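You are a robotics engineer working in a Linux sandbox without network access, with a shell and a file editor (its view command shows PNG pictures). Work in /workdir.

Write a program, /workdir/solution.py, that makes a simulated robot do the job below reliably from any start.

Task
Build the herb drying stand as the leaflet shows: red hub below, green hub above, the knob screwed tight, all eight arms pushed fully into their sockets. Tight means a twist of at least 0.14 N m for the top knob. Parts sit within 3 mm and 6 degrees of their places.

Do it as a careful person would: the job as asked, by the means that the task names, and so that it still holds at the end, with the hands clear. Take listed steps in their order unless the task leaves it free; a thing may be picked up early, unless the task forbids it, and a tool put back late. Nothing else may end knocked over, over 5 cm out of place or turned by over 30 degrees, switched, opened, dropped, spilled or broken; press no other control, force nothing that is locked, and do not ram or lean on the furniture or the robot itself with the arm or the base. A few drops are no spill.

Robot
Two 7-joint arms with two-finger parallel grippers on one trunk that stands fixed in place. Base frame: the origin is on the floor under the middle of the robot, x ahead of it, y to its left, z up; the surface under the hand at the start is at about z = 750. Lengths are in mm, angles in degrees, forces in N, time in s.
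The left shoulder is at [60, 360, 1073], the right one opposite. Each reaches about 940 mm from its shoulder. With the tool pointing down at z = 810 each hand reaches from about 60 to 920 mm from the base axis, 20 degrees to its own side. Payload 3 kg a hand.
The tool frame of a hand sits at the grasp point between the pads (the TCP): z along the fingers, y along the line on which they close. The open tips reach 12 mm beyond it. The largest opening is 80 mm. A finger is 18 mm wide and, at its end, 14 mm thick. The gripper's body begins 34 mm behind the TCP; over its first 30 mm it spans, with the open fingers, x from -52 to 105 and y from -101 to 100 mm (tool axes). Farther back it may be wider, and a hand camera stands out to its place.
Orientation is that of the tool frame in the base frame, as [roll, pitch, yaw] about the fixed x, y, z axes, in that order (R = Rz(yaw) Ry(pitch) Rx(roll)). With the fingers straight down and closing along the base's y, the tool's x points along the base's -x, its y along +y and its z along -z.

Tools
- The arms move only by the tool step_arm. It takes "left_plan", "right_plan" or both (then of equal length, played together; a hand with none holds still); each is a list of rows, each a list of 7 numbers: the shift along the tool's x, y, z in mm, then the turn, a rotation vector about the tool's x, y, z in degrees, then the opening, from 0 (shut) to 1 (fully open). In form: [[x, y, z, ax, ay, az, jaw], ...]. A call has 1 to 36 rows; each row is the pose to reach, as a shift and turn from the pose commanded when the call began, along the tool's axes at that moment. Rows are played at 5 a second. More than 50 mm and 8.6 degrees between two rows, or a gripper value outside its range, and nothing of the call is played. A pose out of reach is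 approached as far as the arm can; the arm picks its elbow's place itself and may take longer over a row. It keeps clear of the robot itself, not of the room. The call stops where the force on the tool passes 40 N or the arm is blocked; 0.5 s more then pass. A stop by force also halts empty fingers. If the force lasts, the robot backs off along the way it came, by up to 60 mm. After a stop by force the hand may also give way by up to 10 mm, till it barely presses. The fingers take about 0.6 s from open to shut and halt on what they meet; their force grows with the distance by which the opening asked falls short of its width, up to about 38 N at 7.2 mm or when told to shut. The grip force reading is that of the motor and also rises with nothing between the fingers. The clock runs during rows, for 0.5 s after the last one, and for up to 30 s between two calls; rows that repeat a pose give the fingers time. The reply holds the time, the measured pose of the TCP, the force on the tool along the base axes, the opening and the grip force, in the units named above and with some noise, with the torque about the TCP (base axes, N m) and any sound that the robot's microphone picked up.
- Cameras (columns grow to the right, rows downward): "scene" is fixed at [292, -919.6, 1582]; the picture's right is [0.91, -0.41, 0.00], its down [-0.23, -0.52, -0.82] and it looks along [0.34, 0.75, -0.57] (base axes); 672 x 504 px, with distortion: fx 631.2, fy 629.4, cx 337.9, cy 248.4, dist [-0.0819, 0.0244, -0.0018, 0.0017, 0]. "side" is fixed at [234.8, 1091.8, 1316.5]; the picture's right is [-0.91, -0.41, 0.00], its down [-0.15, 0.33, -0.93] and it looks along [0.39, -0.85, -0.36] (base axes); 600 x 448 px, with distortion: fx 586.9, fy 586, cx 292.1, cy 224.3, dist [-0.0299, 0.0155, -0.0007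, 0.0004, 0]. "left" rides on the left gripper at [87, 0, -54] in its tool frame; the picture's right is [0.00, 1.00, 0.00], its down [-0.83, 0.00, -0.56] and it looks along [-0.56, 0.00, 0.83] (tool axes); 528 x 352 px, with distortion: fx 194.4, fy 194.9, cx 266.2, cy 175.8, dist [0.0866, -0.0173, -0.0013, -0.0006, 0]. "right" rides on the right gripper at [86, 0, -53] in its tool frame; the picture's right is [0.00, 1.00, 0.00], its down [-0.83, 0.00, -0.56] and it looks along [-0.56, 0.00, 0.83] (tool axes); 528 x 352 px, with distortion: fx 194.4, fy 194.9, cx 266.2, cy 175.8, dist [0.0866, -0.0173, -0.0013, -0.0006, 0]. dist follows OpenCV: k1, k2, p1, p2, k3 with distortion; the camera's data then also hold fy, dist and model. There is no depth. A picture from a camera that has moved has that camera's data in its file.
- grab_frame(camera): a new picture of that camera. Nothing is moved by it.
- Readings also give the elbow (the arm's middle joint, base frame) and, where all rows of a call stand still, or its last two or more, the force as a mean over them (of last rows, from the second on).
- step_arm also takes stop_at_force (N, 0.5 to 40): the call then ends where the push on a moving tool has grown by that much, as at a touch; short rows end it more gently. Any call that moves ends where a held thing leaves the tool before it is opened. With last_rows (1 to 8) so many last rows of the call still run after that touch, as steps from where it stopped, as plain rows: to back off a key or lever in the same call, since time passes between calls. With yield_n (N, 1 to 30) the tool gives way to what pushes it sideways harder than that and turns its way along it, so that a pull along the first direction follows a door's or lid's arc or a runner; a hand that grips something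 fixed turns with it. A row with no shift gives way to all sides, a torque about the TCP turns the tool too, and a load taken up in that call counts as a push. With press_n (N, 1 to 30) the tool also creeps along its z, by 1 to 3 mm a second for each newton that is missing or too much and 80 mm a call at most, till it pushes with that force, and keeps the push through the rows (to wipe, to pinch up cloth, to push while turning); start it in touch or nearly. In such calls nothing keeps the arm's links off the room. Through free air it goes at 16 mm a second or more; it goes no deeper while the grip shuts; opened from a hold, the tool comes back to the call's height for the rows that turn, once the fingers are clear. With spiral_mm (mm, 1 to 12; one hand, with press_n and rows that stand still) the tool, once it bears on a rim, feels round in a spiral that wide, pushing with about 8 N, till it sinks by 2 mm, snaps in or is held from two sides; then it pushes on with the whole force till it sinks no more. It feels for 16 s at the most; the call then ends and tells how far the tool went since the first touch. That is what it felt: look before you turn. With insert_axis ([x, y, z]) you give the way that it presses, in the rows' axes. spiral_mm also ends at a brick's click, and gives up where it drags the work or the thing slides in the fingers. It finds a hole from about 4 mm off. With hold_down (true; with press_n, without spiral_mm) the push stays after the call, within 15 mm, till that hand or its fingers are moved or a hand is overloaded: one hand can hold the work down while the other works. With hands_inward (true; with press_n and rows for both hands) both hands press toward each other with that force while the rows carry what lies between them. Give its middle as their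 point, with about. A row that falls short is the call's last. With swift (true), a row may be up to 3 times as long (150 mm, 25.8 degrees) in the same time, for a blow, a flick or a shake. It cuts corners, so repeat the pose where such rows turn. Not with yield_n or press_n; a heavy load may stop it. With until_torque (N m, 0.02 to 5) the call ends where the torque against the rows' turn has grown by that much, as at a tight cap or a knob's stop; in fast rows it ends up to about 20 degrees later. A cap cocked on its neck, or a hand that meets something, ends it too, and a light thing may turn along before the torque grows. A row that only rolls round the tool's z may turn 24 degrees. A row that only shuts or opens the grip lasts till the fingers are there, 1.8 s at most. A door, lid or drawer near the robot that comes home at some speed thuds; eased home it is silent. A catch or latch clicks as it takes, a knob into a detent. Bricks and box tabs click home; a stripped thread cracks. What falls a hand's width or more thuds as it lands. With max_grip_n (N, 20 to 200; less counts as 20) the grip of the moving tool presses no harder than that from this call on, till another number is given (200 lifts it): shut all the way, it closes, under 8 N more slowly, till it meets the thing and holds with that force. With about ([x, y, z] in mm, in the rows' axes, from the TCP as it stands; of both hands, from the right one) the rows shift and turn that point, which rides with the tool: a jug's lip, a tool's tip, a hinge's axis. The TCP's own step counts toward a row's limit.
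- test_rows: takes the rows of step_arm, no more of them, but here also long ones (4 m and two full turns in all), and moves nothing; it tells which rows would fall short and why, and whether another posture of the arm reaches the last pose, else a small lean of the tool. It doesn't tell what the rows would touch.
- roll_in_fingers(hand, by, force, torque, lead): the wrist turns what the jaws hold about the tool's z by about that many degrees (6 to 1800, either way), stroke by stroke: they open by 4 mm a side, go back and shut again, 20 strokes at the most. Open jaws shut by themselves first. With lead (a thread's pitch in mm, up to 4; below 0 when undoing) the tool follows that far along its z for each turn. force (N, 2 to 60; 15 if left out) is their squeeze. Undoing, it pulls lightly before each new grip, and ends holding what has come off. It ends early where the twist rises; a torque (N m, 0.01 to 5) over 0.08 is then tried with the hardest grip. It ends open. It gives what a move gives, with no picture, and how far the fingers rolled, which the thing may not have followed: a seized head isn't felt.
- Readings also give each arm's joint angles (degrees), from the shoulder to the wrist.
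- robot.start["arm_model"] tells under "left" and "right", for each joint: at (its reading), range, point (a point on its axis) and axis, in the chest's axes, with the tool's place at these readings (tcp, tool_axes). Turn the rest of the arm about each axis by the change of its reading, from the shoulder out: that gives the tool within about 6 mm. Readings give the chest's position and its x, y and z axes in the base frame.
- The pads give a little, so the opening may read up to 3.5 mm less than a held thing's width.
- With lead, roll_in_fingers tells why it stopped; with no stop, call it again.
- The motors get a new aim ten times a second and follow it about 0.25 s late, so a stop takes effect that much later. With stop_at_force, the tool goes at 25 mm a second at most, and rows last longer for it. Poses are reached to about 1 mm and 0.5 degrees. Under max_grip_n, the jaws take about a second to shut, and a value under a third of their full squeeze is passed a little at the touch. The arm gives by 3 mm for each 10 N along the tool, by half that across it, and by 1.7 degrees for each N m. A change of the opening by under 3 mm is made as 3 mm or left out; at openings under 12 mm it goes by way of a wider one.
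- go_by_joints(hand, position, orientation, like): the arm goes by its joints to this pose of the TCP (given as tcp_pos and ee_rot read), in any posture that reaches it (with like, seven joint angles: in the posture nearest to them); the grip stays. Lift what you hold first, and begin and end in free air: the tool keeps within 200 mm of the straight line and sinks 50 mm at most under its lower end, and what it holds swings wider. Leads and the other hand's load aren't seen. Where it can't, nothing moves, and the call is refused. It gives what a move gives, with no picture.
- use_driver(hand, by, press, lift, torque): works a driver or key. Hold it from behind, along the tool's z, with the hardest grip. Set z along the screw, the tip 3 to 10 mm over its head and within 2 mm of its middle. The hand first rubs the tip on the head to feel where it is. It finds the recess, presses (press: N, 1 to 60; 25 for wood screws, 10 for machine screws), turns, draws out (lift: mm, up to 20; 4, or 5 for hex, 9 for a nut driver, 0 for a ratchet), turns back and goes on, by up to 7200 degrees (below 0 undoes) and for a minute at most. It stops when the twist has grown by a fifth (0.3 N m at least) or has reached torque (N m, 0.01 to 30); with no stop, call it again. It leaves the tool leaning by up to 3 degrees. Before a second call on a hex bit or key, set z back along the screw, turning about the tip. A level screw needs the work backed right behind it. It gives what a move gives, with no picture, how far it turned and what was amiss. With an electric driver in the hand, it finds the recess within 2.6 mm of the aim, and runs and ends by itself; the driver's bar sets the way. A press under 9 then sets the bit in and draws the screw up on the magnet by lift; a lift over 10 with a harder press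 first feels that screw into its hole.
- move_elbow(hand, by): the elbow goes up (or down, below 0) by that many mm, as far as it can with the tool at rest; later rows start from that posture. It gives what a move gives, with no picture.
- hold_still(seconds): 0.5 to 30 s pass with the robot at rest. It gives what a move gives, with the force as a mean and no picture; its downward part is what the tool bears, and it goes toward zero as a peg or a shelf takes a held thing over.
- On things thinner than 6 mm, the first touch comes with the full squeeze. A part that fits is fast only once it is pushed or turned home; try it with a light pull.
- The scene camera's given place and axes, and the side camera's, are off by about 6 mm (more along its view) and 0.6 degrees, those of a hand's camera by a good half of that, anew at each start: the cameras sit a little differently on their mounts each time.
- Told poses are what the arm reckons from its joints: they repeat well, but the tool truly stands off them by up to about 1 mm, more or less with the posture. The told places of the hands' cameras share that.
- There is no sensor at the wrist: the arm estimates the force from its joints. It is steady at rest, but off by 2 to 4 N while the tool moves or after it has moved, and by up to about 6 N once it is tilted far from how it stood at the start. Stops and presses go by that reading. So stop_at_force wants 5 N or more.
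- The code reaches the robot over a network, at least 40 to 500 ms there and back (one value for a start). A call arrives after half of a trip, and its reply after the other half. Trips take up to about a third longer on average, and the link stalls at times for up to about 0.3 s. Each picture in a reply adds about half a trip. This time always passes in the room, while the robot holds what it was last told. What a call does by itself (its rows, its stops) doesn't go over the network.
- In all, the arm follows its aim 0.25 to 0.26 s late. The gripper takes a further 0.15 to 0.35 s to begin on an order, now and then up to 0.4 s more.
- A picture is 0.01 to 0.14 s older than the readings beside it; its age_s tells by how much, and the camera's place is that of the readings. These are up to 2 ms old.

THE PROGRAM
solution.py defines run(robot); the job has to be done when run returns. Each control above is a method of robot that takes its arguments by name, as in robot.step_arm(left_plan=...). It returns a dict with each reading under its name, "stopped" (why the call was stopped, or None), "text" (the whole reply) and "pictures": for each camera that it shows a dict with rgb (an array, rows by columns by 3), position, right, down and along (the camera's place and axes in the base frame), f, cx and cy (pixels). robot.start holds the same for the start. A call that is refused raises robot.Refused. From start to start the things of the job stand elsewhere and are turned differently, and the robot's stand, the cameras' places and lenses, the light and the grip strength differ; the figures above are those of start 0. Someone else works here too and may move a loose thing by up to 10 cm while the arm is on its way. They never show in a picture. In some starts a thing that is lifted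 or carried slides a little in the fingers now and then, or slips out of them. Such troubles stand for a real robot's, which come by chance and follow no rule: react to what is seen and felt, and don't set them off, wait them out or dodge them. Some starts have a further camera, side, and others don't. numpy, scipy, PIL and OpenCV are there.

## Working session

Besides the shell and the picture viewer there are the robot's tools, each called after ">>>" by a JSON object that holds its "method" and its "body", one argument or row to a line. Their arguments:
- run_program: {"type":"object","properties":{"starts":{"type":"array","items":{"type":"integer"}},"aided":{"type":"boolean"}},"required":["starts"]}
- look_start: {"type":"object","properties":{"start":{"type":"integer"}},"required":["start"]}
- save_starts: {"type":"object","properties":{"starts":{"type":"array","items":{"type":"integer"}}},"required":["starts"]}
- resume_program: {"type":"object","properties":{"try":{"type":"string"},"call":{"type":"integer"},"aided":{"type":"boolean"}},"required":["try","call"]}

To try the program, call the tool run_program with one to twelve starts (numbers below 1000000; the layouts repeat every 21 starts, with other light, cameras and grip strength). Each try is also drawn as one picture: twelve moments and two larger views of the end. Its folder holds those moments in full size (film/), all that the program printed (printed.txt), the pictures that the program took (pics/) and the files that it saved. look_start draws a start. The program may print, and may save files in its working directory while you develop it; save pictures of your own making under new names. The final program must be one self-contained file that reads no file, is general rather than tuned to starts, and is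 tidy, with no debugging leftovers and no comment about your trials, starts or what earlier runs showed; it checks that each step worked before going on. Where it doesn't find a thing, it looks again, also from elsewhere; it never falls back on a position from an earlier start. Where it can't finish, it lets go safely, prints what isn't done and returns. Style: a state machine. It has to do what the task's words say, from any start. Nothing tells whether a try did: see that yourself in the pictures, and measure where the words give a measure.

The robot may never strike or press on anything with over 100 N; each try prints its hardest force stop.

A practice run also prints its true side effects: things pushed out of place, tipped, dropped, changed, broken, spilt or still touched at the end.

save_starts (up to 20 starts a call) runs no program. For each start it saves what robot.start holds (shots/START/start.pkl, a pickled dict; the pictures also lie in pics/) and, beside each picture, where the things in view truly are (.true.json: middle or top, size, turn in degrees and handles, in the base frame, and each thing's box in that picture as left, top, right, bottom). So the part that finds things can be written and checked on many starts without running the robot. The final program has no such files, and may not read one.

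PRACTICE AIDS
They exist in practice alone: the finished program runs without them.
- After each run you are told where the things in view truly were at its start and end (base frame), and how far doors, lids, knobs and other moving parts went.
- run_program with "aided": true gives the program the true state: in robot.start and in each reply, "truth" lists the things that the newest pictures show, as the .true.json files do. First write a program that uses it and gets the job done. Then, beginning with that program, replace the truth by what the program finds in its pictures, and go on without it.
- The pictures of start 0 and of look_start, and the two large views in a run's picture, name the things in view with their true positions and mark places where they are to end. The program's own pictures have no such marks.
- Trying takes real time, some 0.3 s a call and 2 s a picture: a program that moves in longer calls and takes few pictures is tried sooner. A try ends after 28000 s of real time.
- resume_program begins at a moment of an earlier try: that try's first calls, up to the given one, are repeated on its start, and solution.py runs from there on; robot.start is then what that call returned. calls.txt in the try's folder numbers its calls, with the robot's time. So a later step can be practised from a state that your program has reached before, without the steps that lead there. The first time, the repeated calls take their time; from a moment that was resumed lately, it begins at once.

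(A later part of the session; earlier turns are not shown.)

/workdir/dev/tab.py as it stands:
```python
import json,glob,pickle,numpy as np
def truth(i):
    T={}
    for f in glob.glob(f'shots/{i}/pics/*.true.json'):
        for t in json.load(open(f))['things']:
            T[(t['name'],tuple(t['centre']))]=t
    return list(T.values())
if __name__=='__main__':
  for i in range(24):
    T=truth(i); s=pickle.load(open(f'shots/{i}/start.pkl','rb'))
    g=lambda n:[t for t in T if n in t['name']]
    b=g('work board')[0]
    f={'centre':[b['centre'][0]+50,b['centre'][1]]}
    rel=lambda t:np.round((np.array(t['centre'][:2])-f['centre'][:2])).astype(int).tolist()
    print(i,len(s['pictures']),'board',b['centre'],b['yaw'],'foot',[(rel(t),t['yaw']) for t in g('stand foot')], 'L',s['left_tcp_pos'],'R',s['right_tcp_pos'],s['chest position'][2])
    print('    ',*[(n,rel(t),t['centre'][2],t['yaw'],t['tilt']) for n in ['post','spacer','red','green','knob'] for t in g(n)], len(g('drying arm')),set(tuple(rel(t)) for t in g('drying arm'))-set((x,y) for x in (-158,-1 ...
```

```bash
cd /workdir; sed -i "s/b=g('work board')\[0\]/b=(g('work board') or [{'centre':[740,g('drying arm')[0]['centre'][1]-245],'yaw':None}])[0]/; s/range(24)/range(11,24)/" dev/tab.py; python3 dev/tab.py; cat shots/11/pics/*.true.json | head -c 1500
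```

```text
11 4 board [740, -150.0] None foot [] L [626.9, 146.2, 1082.8] R [477.8, -360.5, 1092.8] 1073.1
     ('post', [60, 241], 782.0, 159.0, 90) ('spacer', [-173, 12], 774.0, -120.0, 0) ('red', [113, -122], 768.0, 179.0, 19) ('green', [57, -305], 772.0, 167.0, 0) ('knob', [-69, -124], 775.0, 52.0, 0) 8 set()
12 4 board [740.0, -50.0, 765.0] -90.0 foot [([0, 0], -90.0)] L [636.8, 287.9, 1029.0] R [495.2, -225.5, 1030.7] 1072.9
     ('post', [60, 241], 782.0, 158.0, 90) ('spacer', [-173, 3], 774.0, -42.0, 0) ('red', [90, -134], 772.0, 80.0, 0) ('green', [66, -340], 772.0, -94.0, 0) ('knob', [-153, -68], 775.0, 102.0, 0) 8 set()
13 4 board [740.0, 0.0, 765.0] -90.0 foot [([0, 0], -90.0)] L [525.2, 213.7, 1050.9] R [497.6, -184.5, 1009.1] 1073.1
     ('post', [60, 241], 782.0, 147.0, 90) ('spacer', [-135, 40], 774.0, -90.0, 0) ('red', [-155, -114], 772.0, 85.0, 0) ('green', [-38, -367], 772.0, 161.0, 0) ('knob', [-71, -149], 775.0, 85.0, 0) 8 set()
14 4 board [740.0, 0.0, 765.0] -90.0 foot [([0, 0], -90.0)] L [605.4, 229.9, 1035.6] R [487.3, -163.9, 1074.1] 1072.8
     ('post', [60, 241], 782.0, 161.0, 90) ('spacer', [-141, 7], 774.0, 171.0, 0) ('red', [87, -150], 772.0, 158.0, 0) ('green', [61, -286], 772.0, -124.0, 0) ('knob', [-40, -103], 775.0, 180.0, 0) 8 set()
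15 4 board [740.0, -100.0, 765.0] -90.0 foot [] L [501.7, 163.6, 1008.1] R [446.3, -325.9, 1039.1] 1073.0
     ('post', [60, 241], 782.0, 157.0, 90) ('spacer', [-142, -36], 774.0, -112.0, 0) ('red', [48, -150], 772.0, -45.0, 0) ('green', [121, -318], 765.0, 80.0, 8) ('knob', [-99, -131], 775.0, 174.0, 0) 8 set()
16 4 board [740.0, -100.0, 765.0] -90.0 foot [([0, 0], -90.0)] L [666.5, 194.6, 1047.7] R [590.5, -279.4, 1053.4] 1073.2
     ('post', [60, 241], 782.0, 159.0, 90) ('spacer', [-163, 59], 774.0, 92.0, 0) ('red', [48, -150], 772.0, -45.0, 0) ('green', [76, -304], 772.0, 57.0, 0) ('knob', [-108, 40], 775.0, 159.0, 0) 8 set()
17 4 board [740.0, 0.0, 765.0] -90.0 foot [([0, 0], -90.0)] L [574.3, 263.8, 1011.1] R [547.3, -278.2, 1061.7] 1073.0
     ('post', [60, 241], 782.0, 161.0, 90) ('spacer', [-117, 58], 774.0, 105.0, 0) ('red', [91, -142], 772.0, -113.0, 0) ('green', [49, -357], 772.0, -96.0, 0) ('knob', [-16, -118], 775.0, -139.0, 0) 8 set()
18 4 board [740.0, -50.0, 765.0] -90.0 foot [([0, 0], -90.0)] L [519.4, 136.7, 1014.8] R [462.6, -236.7, 1013.0] 1073.1
     ('post', [60, 241], 782.0, 158.0, 90) ('spacer', [-180, -12], 774.0, -38.0, 0) ('red', [91, -141], 772.0, -96.0, 0) ('green', [77, -366], 772.0, -130.0, 0) ('knob', [-123, -67], 775.0, -145.0, 0) 8 set()
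19 4 board [740.0, 50.0, 765.0] -90.0 foot [([0, 0], -90.0)] L [596.8, 326.2, 1041.3] R [515.2, -213.3, 1068.7] 1073.1
     ('post', [60, 241], 782.0, 158.0, 90) ('spacer', [-174, 6], 774.0, 5.0, 0) ('red', [55, -141], 772.0, -157.0, 0) ('green', [116, -318], 768.0, -26.0, 18) ('knob', [-103, -134], 775.0, 31.0, 0) 8 set()
20 4 board [740.0, 0.0, 765.0] -90.0 foot [([0, 0], -90.0)] L [578.5, 237.2, 1078.7] R [565.8, -229.7, 1006.5] 1073.0
     ('post', [60, 241], 782.0, 157.0, 90) ('spacer', [-147, -15], 774.0, 65.0, 0) ('red', [88, -159], 772.0, -162.0, 0) ('green', [69, -318], 772.0, -13.0, 0) ('knob', [-150, -112], 775.0, 54.0, 0) 8 set()
21 4 board [740.0, 50.0, 765.0] -90.0 foot [([0, 0], -90.0)] L [572.8, 341.1, 1037.5] R [665.8, -210.8, 1062.6] 1073.0
     ('post', [60, 241], 782.0, 158.0, 90) ('spacer', [-184, -32], 774.0, -37.0, 0) ('red', [88, -161], 772.0, 135.0, 0) ('green', [84, -339], 772.0, -46.0, 0) ('knob', [-130, -120], 775.0, -78.0, 0) 8 set()
22 4 board [740.0, -50.0, 765.0] -90.0 foot [([0, 0], -90.0)] L [551.0, 223.8, 1029.0] R [608.5, -335.4, 1078.2] 1073.1
     ('post', [60, 241], 782.0, 160.0, 90) ('spacer', [-145, 30], 774.0, -124.0, 0) ('red', [-51, -117], 772.0, 87.0, 0) ('green', [111, -239], 769.0, 2.0, 22) ('knob', [36, -94], 775.0, -149.0, 0) 8 set()
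23 4 board [740.0, -50.0, 765.0] -90.0 foot [([0, 0], -90.0)] L [496.5, 156.1, 1077.3] R [546.8, -204.0, 1025.3] 1072.9
     ('post', [60, 241], 782.0, 160.0, 90) ('spacer', [-166, 55], 774.0, -104.0, 0) ('red', [70, -131], 772.0, 141.0, 0) ('green', [80, -276], 772.0, 2.0, 0) ('knob', [-112, -37], 775.0, 136.0, 0) 8 set()
{"time_s": 0.0, "things": [{"name": "herb stand post", "centre": [850.0, 91.0, 782.0], "size": [30.0, 30.0, 221.0], "yaw": 159.0, "tilt": 90, "foot_top_z": [767.0, 797.0], "box": [198, 194, 292, 207]}, {"name": "hub spacer", "centre": [617.0, -138.0, 774.0], "size": [30.0, 30.0, 30.0], "yaw": -120.0, "tilt": 0, "foot_top_z": [759.0, 789.0], "box": [77, 79, 112, 104]}, {"name": "drying arm", "centre": [770.0, 95.0, 773.0], "size": [12.0, 12.0, 130.0], "yaw": 0.0, "tilt": 90, "foot_top_z": [767.0, 779.0], "box": [214, 166, 275, 173]}, {"name": "drying arm", "centre": [724.0, 95.0, 773.0], "size": [12.0, 12.0, 130.0], "yaw": 0.0, "tilt": 90, "foot_top_z": [767.0, 779.0], "box": [210, 147, 275, 153]}, {"name": "drying arm", "centre": [678.0, 95.0, 773.0], "size": [12.0, 12.0, 130.0], "yaw": 0.0, "tilt": 90, "foot_top_z": [767.0, 779.0], "box": [206, 125, 275, 133]}, {"name": "drying arm", "centre": [632.0, 95.0, 773.0], "size": [12.0, 12.0, 130.0], "yaw": 0.0, "tilt": 90, "foot_top_z": [767.0, 779.0], "box": [201, 99, 276, 107]}, {"name": "red hub", "centre": [903.0, -272.0, 768.0], "size": [82.0, 82.0, 26.0], "yaw": 179.0, "tilt": 19, "foot_top_z": [742.0, 794.0], "box": [78, 205, 119, 226]}, {"name": "drying arm", "centre": [770.0, -395.0, 773.0], "size": [12.0, 12.0, 130.0], "yaw": 0.0, "tilt": 90, "foot_top_z": [767.0, 779.0], "box": [-10, 168, 37, 174]}, {"name": "drying arm", "centre": [724.0, -395.0, 773.0], "size": [12.0, 12.0, 130.0], "yaw": 0.0,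 "tilt": 90, "foot_top_z"
```

```bash
cd /workdir; cat > dev/base.py <<'E'
import numpy as np, cv2, pickle, time
from scipy.spatial.transform import Rotation as Rot
def rpy(r): return Rot.from_euler('xyz', r, degrees=True).as_matrix()
def rv(v): return Rot.from_rotvec(np.asarray(v,float), degrees=True).as_matrix()
DOWN=np.diag([-1.,1,-1])
class Arm:
    def __init__(s, robot, side):
        s.r=robot; s.side=side; s.jaw=1.0; s.take(robot.start)
    def take(s, rep):
        s.rep=rep; s.p=np.array(rep[s.side+'_tcp_pos'],float); s.R=rpy(rep[s.side+'_ee_rot'])
    def move(s,p,R=None,jaw=None,step=40,astep=8,**kw):
        R=s.R if R is None else R
        if jaw is not None: s.jaw=jaw
        while True:
            d=s.R.T@(np.asarray(p,float)-s.p); a=Rot.from_matrix(s.R.T@R).as_rotvec(degrees=True)
            n=max(1,int(np.ceil(max(np.linalg.norm(d)/step,np.linalg.norm(a)/astep))))
            m=min(n,36)
            rows=[[*(d*k/n),*(a*k/n),s.jaw] for k in range(1,m+1)]
            rows=[[float(x) for x in r] for r in rows]
            rep=s.r.step_arm(**{s.side+'_plan':rows},**kw); s.take(rep)
            if m==n or rep['stopped']: return rep
    def look(s):
        rep=s.r.grab_frame(camera=s.side); return rep
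E
cat dev/base.py > solution.py; cat >> solution.py <<'E'
def run(robot):
    L=Arm(robot,'left'); R=Arm(robot,'right')
    log=[]
    def shot(a,p,Rm,name):
        t=time.time()
        rep=a.move(p,Rm)
        print(name,list(rep.get('pictures',{})),rep['stopped'],a.p-np.array(p),time.time()-t)
        t=time.time()
        g=a.look(); print(g.keys(), time.time()-t)
        log.append((name,a.p,a.R,g['pictures'][a.side]))
        return rep
    Y=50
    Ry=lambda d: rv([0,d,0])@DOWN
    rep=shot(L,[600,300,1020],DOWN,'park'); print(rep['text'])
    shot(R,[860,-20,1000],Ry(-25),'leaflet1')
    shot(R,[900,-20,930],Ry(-35),'leaflet2')
    shot(R,[900,-120,930],Ry(-35),'leaflet3')
    shot(R,[900,80,930],Ry(-35),'leaflet4')
    shot(R,[800,50,900],DOWN,'foot1')
    shot(R,[800,50,830],DOWN,'foot2')
    shot(R,[880,-111,830],DOWN,'red')
    shot(R,[874,-289,830],DOWN,'green')
    shot(R,[720,-195,830],DOWN,'arms')
    shot(R,[680,-70,830],DOWN,'knob')
    shot(R,[626,18,830],DOWN,'spacer')
    shot(R,[600,-200,1000],DOWN,'park')
    shot(L,[850,291,860],DOWN,'post')
    shot(L,[850,221,830],DOWN,'post2')
    shot(L,[850,361,830],DOWN,'post3')
    shot(L,[700,291,1000],DOWN,'up')
    pickle.dump(log,open('log.pkl','wb'))
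E
```

```text
(no output)
```

>>> {"method": "run_program", "body": {
  "starts": [0],
  "aided": true
}}

```text
start 0: the program ran to its end; ended at 40 s after 34 calls; force stops 0; side effects: none; picture: runs/004_start0/film.png
truly, at the start (base frame, mm): herb stand post middle [850.0, 291.0, 782.0], turned 158.0 degrees; hub spacer middle [606.0, 18.0, 774.0], turned -37.0 degrees; drying arm middle [770.0, 295.0, 773.0], turned 0.0 degrees; drying arm middle [724.0, 295.0, 773.0], turned 0.0 degrees; drying arm middle [678.0, 295.0, 773.0], turned 0.0 degrees; drying arm middle [632.0, 295.0, 773.0], turned 0.0 degrees; red hub middle [878.0, -111.0, 772.0], turned 135.0 degrees; drying arm middle [770.0, -195.0, 773.0], turned 0.0 degrees; drying arm middle [724.0, -195.0, 773.0], turned 0.0 degrees; drying arm middle [678.0, -195.0, 773.0], turned 0.0 degrees; drying arm middle [632.0, -195.0, 773.0], turned 0.0 degrees; green hub middle [874.0, -289.0, 772.0], turned -46.0 degrees; top knob middle [660.0, -70.0, 775.0], turned -78.0 degrees; herb stand work board middle [740.0, 50.0, 765.0], turned -90.0 degrees; herb stand foot middle [790.0, 50.0, 773.0], turned -90.0 degrees
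truly, at the end (base frame, mm): herb stand post middle [850.0, 291.0, 782.0], turned 158.0 degrees; hub spacer middle [606.0, 18.0, 774.0], turned -37.0 degrees; drying arm middle [770.0, 295.0, 773.0], turned 0.0 degrees; drying arm middle [724.0, 295.0, 773.0], turned 0.0 degrees; drying arm middle [678.0, 295.0, 773.0], turned 0.0 degrees; drying arm middle [632.0, 295.0, 773.0], turned 0.0 degrees; red hub middle [878.0, -111.0, 772.0], turned 135.0 degrees; drying arm middle [770.0, -195.0, 773.0], turned 0.0 degrees; drying arm middle [724.0, -195.0, 773.0], turned 0.0 degrees; drying arm middle [678.0, -195.0, 773.0], turned 0.0 degrees; drying arm middle [632.0, -195.0, 773.0], turned 0.0 degrees; green hub middle [874.0, -289.0, 772.0], turned -46.0 degrees; top knob middle [660.0, -70.0, 775.0], turned -78.0 degrees; herb stand work board middle [740.0, 50.0, 765.0], turned -90.0 degrees; herb stand foot middle [790.0, 50.0, 773.0], turned -90.0 degrees
ht_ee_rot: [180.0, 0.1, 180.0]
right_force: [-1.0, 0.2, 0.5]
right_ft_torque: [0.01, -0.22, -0.07]
right_width: 79.9
right_grip_force: 0.0
right_joint angles: [11.3, 13.3, 4.5, 96.0, -1.1, 70.7, 16.0]
right_elbow: [207.9, -324.0, 1362.0]
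left joints allow a turn about the tool's z of: [210.0, -110.0]
chest position: [-0.3, -0.2, 1073.0]
chest axes: [[1.0, 0.0, 0.0001], [0.0, 1.0, 0.0001], [-0.0001, -0.0001, 1.0]]
leaflet1 [] None [-0.2  0.6 -0.2] 0.7530732154846191
dict_keys(['stopped', 'text', 'taken', 'truth', 'pictures']) 0.6520135402679443
leaflet2 [] None [-6.  -0.8  9.4] 0.6147239208221436
dict_keys(['stopped', 'text', 'taken', 'truth', 'pictures']) 0.7835798263549805
leaflet3 [] None [-0.3  0.  -1.1] 0.8630893230438232
dict_keys(['stopped', 'text', 'taken', 'truth', 'pictures']) 0.513463020324707
leaflet4 [] None [  -0.7 -109.9    0.8] 0.5829291343688965
dict_keys(['stopped', 'text', 'taken', 'truth', 'pictures']) 0.484738826751709
foot1 [] None [ 76.7 -63.7  23. ] 0.7178301811218262
dict_keys(['stopped', 'text', 'taken', 'truth', 'pictures']) 0.4942197799682617
foot2 [] None [ 61.1 -54.9  77.4] 0.4783515930175781
dict_keys(['stopped', 'text', 'taken', 'truth', 'pictures']) 0.48949646949768066
red [] None [-19.1  96.1  70.8] 0.5461463928222656
dict_keys(['stopped', 'text', 'taken', 'truth', 'pictures']) 0.7315421104431152
green [] None [-4.4 33.7  8.3] 0.8918724060058594
dict_keys(['stopped', 'text', 'taken', 'truth', 'pictures']) 0.4751613140106201
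arms [] None [0.3 0.5 0.6] 0.7031168937683105
dict_keys(['stopped', 'text', 'taken', 'truth', 'pictures']) 0.6558187007904053
knob [] None [ 0.7 -1.3  0.8] 0.754105806350708
dict_keys(['stopped', 'text', 'taken', 'truth', 'pictures']) 0.4355144500732422
spacer [] None [-0.2  0.3  0.1] 0.6460514068603516
dict_keys(['stopped', 'text', 'taken', 'truth', 'pictures']) 0.638671875
park [] None [ 1.4  0.4 -0.7] 0.7287290096282959
dict_keys(['stopped', 'text', 'taken', 'truth', 'pictures']) 0.4643745422363281
post [] None [0.1 0.4 0.7] 0.8730666637420654
dict_keys(['stopped', 'text', 'taken', 'truth', 'pictures']) 0.7400548458099365
post2 [] None [ 0.1 -0.2 -0.2] 0.40824294090270996
dict_keys(['stopped', 'text', 'taken', 'truth', 'pictures']) 0.3785407543182373
post3 [] None [0.5 0.7 0.6] 0.5058608055114746
dict_keys(['stopped', 'text', 'taken', 'truth', 'pictures']) 0.38451480865478516
up [] None [-1.   0.2 -1.5] 0.5880160331726074
dict_keys(['stopped', 'text', 'taken', 'truth', 'pictures']) 0.6696145534515381
```

```bash
cd /workdir/runs/004_start0; ls . pics film; cat calls.txt | cut -c1-250; head -40 printed.txt
```

```text
.:
calls.txt
film
film.png
log.pkl
pics
printed.txt
solution.py

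film:
00_0s.png
01_6s.png
02_6s.png
03_11s.png
04_16s.png
05_22s.png
06_22s.png
07_27s.png
08_33s.png
09_39s.png
10_39s.png
11_40s.png

pics:
000_left.json
000_left.png
000_right.json
000_right.png
000_scene.json
000_scene.png
000_side.json
000_side.png
002_left.json
002_left.png
004_right.json
004_right.png
007_right.json
007_right.png
009_right.json
009_right.png
011_right.json
011_right.png
014_right.json
014_right.png
016_right.json
016_right.png
019_right.json
019_right.png
021_right.json
021_right.png
024_right.json
024_right.png
026_right.json
026_right.png
029_right.json
029_right.png
031_right.json
031_right.png
034_left.json
034_left.png
036_left.json
036_left.png
038_left.json
038_left.png
041_left.json
041_left.png
1 1.3 s step_arm
2 1.5 s grab_frame
3 4.0 s step_arm
4 4.3 s grab_frame
5 5.9 s step_arm
6 6.2 s grab_frame
7 9.1 s step_arm
8 9.3 s grab_frame
9 10.9 s step_arm
10 11.1 s grab_frame
11 12.7 s step_arm
12 12.9 s grab_frame
13 14.3 s step_arm
14 14.5 s grab_frame
15 16.3 s step_arm
16 16.5 s grab_frame
17 19.4 s step_arm
18 19.6 s grab_frame
19 22.0 s step_arm
20 22.3 s grab_frame
21 24.7 s step_arm
22 25.0 s grab_frame
23 27.2 s step_arm
24 27.5 s grab_frame
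25 29.7 s step_arm
26 30.0 s grab_frame
27 33.2 s step_arm
28 33.5 s grab_frame
29 34.8 s step_arm
30 35.0 s grab_frame
31 36.8 s step_arm
32 37.0 s grab_frame
33 39.1 s step_arm
34 39.3 s grab_frame
park [] None [-0.1  0.5  0.3] 0.49329662322998047
dict_keys(['stopped', 'text', 'taken', 'truth', 'pictures']) 0.6361038684844971
time_s: 1.3
left_tcp_pos: [599.9, 300.5, 1020.3]
left_ee_rot: [180.0, -0.2, 180.0]
left_force: [-0.4, -1.6, 1.3]
left_ft_torque: [0.02, -0.02, -0.19]
left_width: 79.9
left_grip_force: 0.1
left_joint angles: [3.5, 2.6, 2.8, 123.2, -0.1, 54.4, 6.4]
left_elbow: [156.1, 350.0, 1385.0]
right_tcp_pos: [668.4, -194.1, 1106.3]
right_ee_rot: [180.0, 0.1, 180.0]
right_force: [-1.0, 0.2, 0.5]
right_ft_torque: [0.01, -0.22, -0.07]
right_width: 79.9
right_grip_force: 0.0
right_joint angles: [11.3, 13.3, 4.5, 96.0, -1.1, 70.7, 16.0]
right_elbow: [207.9, -324.0, 1362.0]
left joints allow a turn about the tool's z of: [210.0, -110.0]
chest position: [-0.3, -0.2, 1073.0]
chest axes: [[1.0, 0.0, 0.0001], [0.0, 1.0, 0.0001], [-0.0001, -0.0001, 1.0]]
leaflet1 [] None [-0.2  0.6 -0.2] 0.7530732154846191
dict_keys(['stopped', 'text', 'taken', 'truth', 'pictures']) 0.6520135402679443
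leaflet2 [] None [-6.  -0.8  9.4] 0.6147239208221436
dict_keys(['stopped', 'text', 'taken', 'truth', 'pictures']) 0.7835798263549805
leaflet3 [] None [-0.3  0.  -1.1] 0.8630893230438232
dict_keys(['stopped', 'text', 'taken', 'truth', 'pictures']) 0.513463020324707
leaflet4 [] None [  -0.7 -109.9    0.8] 0.5829291343688965
dict_keys(['stopped', 'text', 'taken', 'truth', 'pictures']) 0.484738826751709
foot1 [] None [ 76.7 -63.7  23. ] 0.7178301811218262
dict_keys(['stopped', 'text', 'taken', 'truth', 'pictures']) 0.4942197799682617
foot2 [] None [ 61.1 -54.9  77.4] 0.4783515930175781
dict_keys(['stopped', 'text', 'taken', 'truth', 'pictures']) 0.48949646949768066
red [] None [-19.1  96.1  70.8] 0.5461463928222656
dict_keys(['stopped', 'text', 'taken', 'truth', 'pictures']) 0.7315421104431152
green [] None [-4.4 33.7  8.3] 0.8918724060058594
dict_keys(['stopped', 'text', 'taken', 'truth', 'pictures']) 0.4751613140106201
arms [] None [0.3 0.5 0.6] 0.7031168937683105
dict_keys(['stopped', 'text', 'taken', 'truth', 'pictures']) 0.6558187007904053
```

View /workdir/runs/004_start0/film.png

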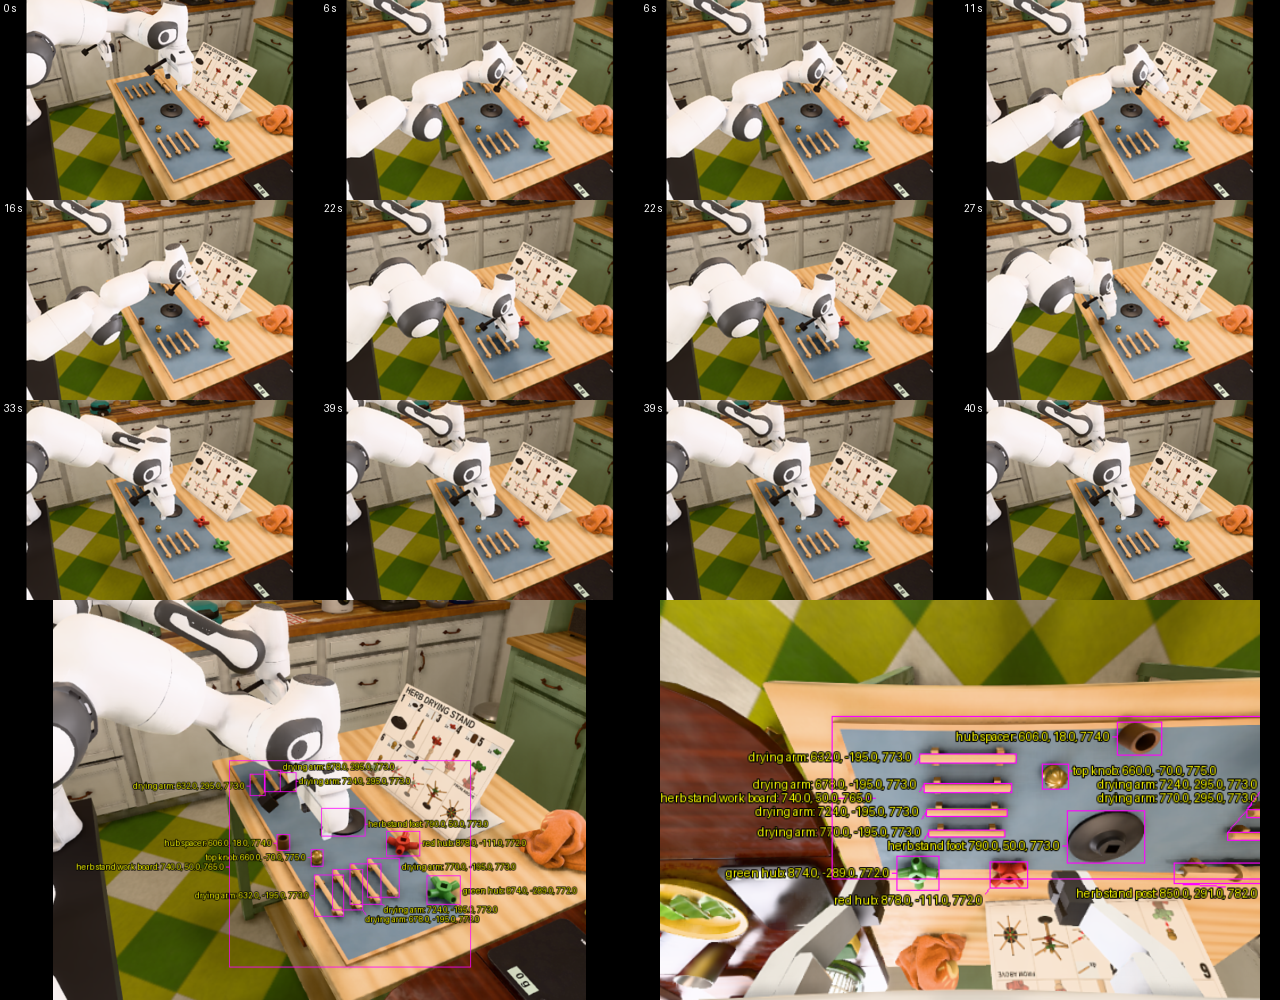

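```bash
cd /workdir; cat > dev/mont.py <<'E'
import sys,pickle,cv2,numpy as np
def mont(ims,out,cols=2,scale=2,rot=False,labels=None):
    ims=[cv2.resize(i,None,fx=scale,fy=scale,interpolation=cv2.INTER_CUBIC) for i in ims]
    if rot: ims=[np.ascontiguousarray(i[::-1,::-1]) for i in ims]
    if labels:
        for i,l in zip(ims,labels): cv2.putText(i,str(l),(5,20),0,0.7,(255,255,0),2)
    h=max(i.shape[0] for i in ims); w=max(i.shape[1] for i in ims)
    ims=[cv2.copyMakeBorder(i,0,h-i.shape[0],0,w-i.shape[1],cv2.BORDER_CONSTANT) for i in ims]
    while len(ims)%cols: ims.append(np.zeros_like(ims[0]))
    cv2.imwrite(out,np.vstack([np.hstack(ims[i:i+cols]) for i in range(0,len(ims),cols)])[:,:,::-1])
E
python3 -c "
import sys; sys.path.insert(0,'dev')
from mont import *
L=pickle.load(open('runs/004_start0/log.pkl','rb'))
D={l[0]:l[3]['rgb'] for l in L}
mont([D[k] for k in ['leaflet1','leaflet2','leaflet3','leaflet4']],'/tmp/a.png',rot=True)
mont([D[k] for k in ['green','arms','knob','spacer']],'/tmp/b.png')
mont([D[k] for k in ['post','post2','post3','red']],'/tmp/c.png')
"
```

```text
(no output)
```

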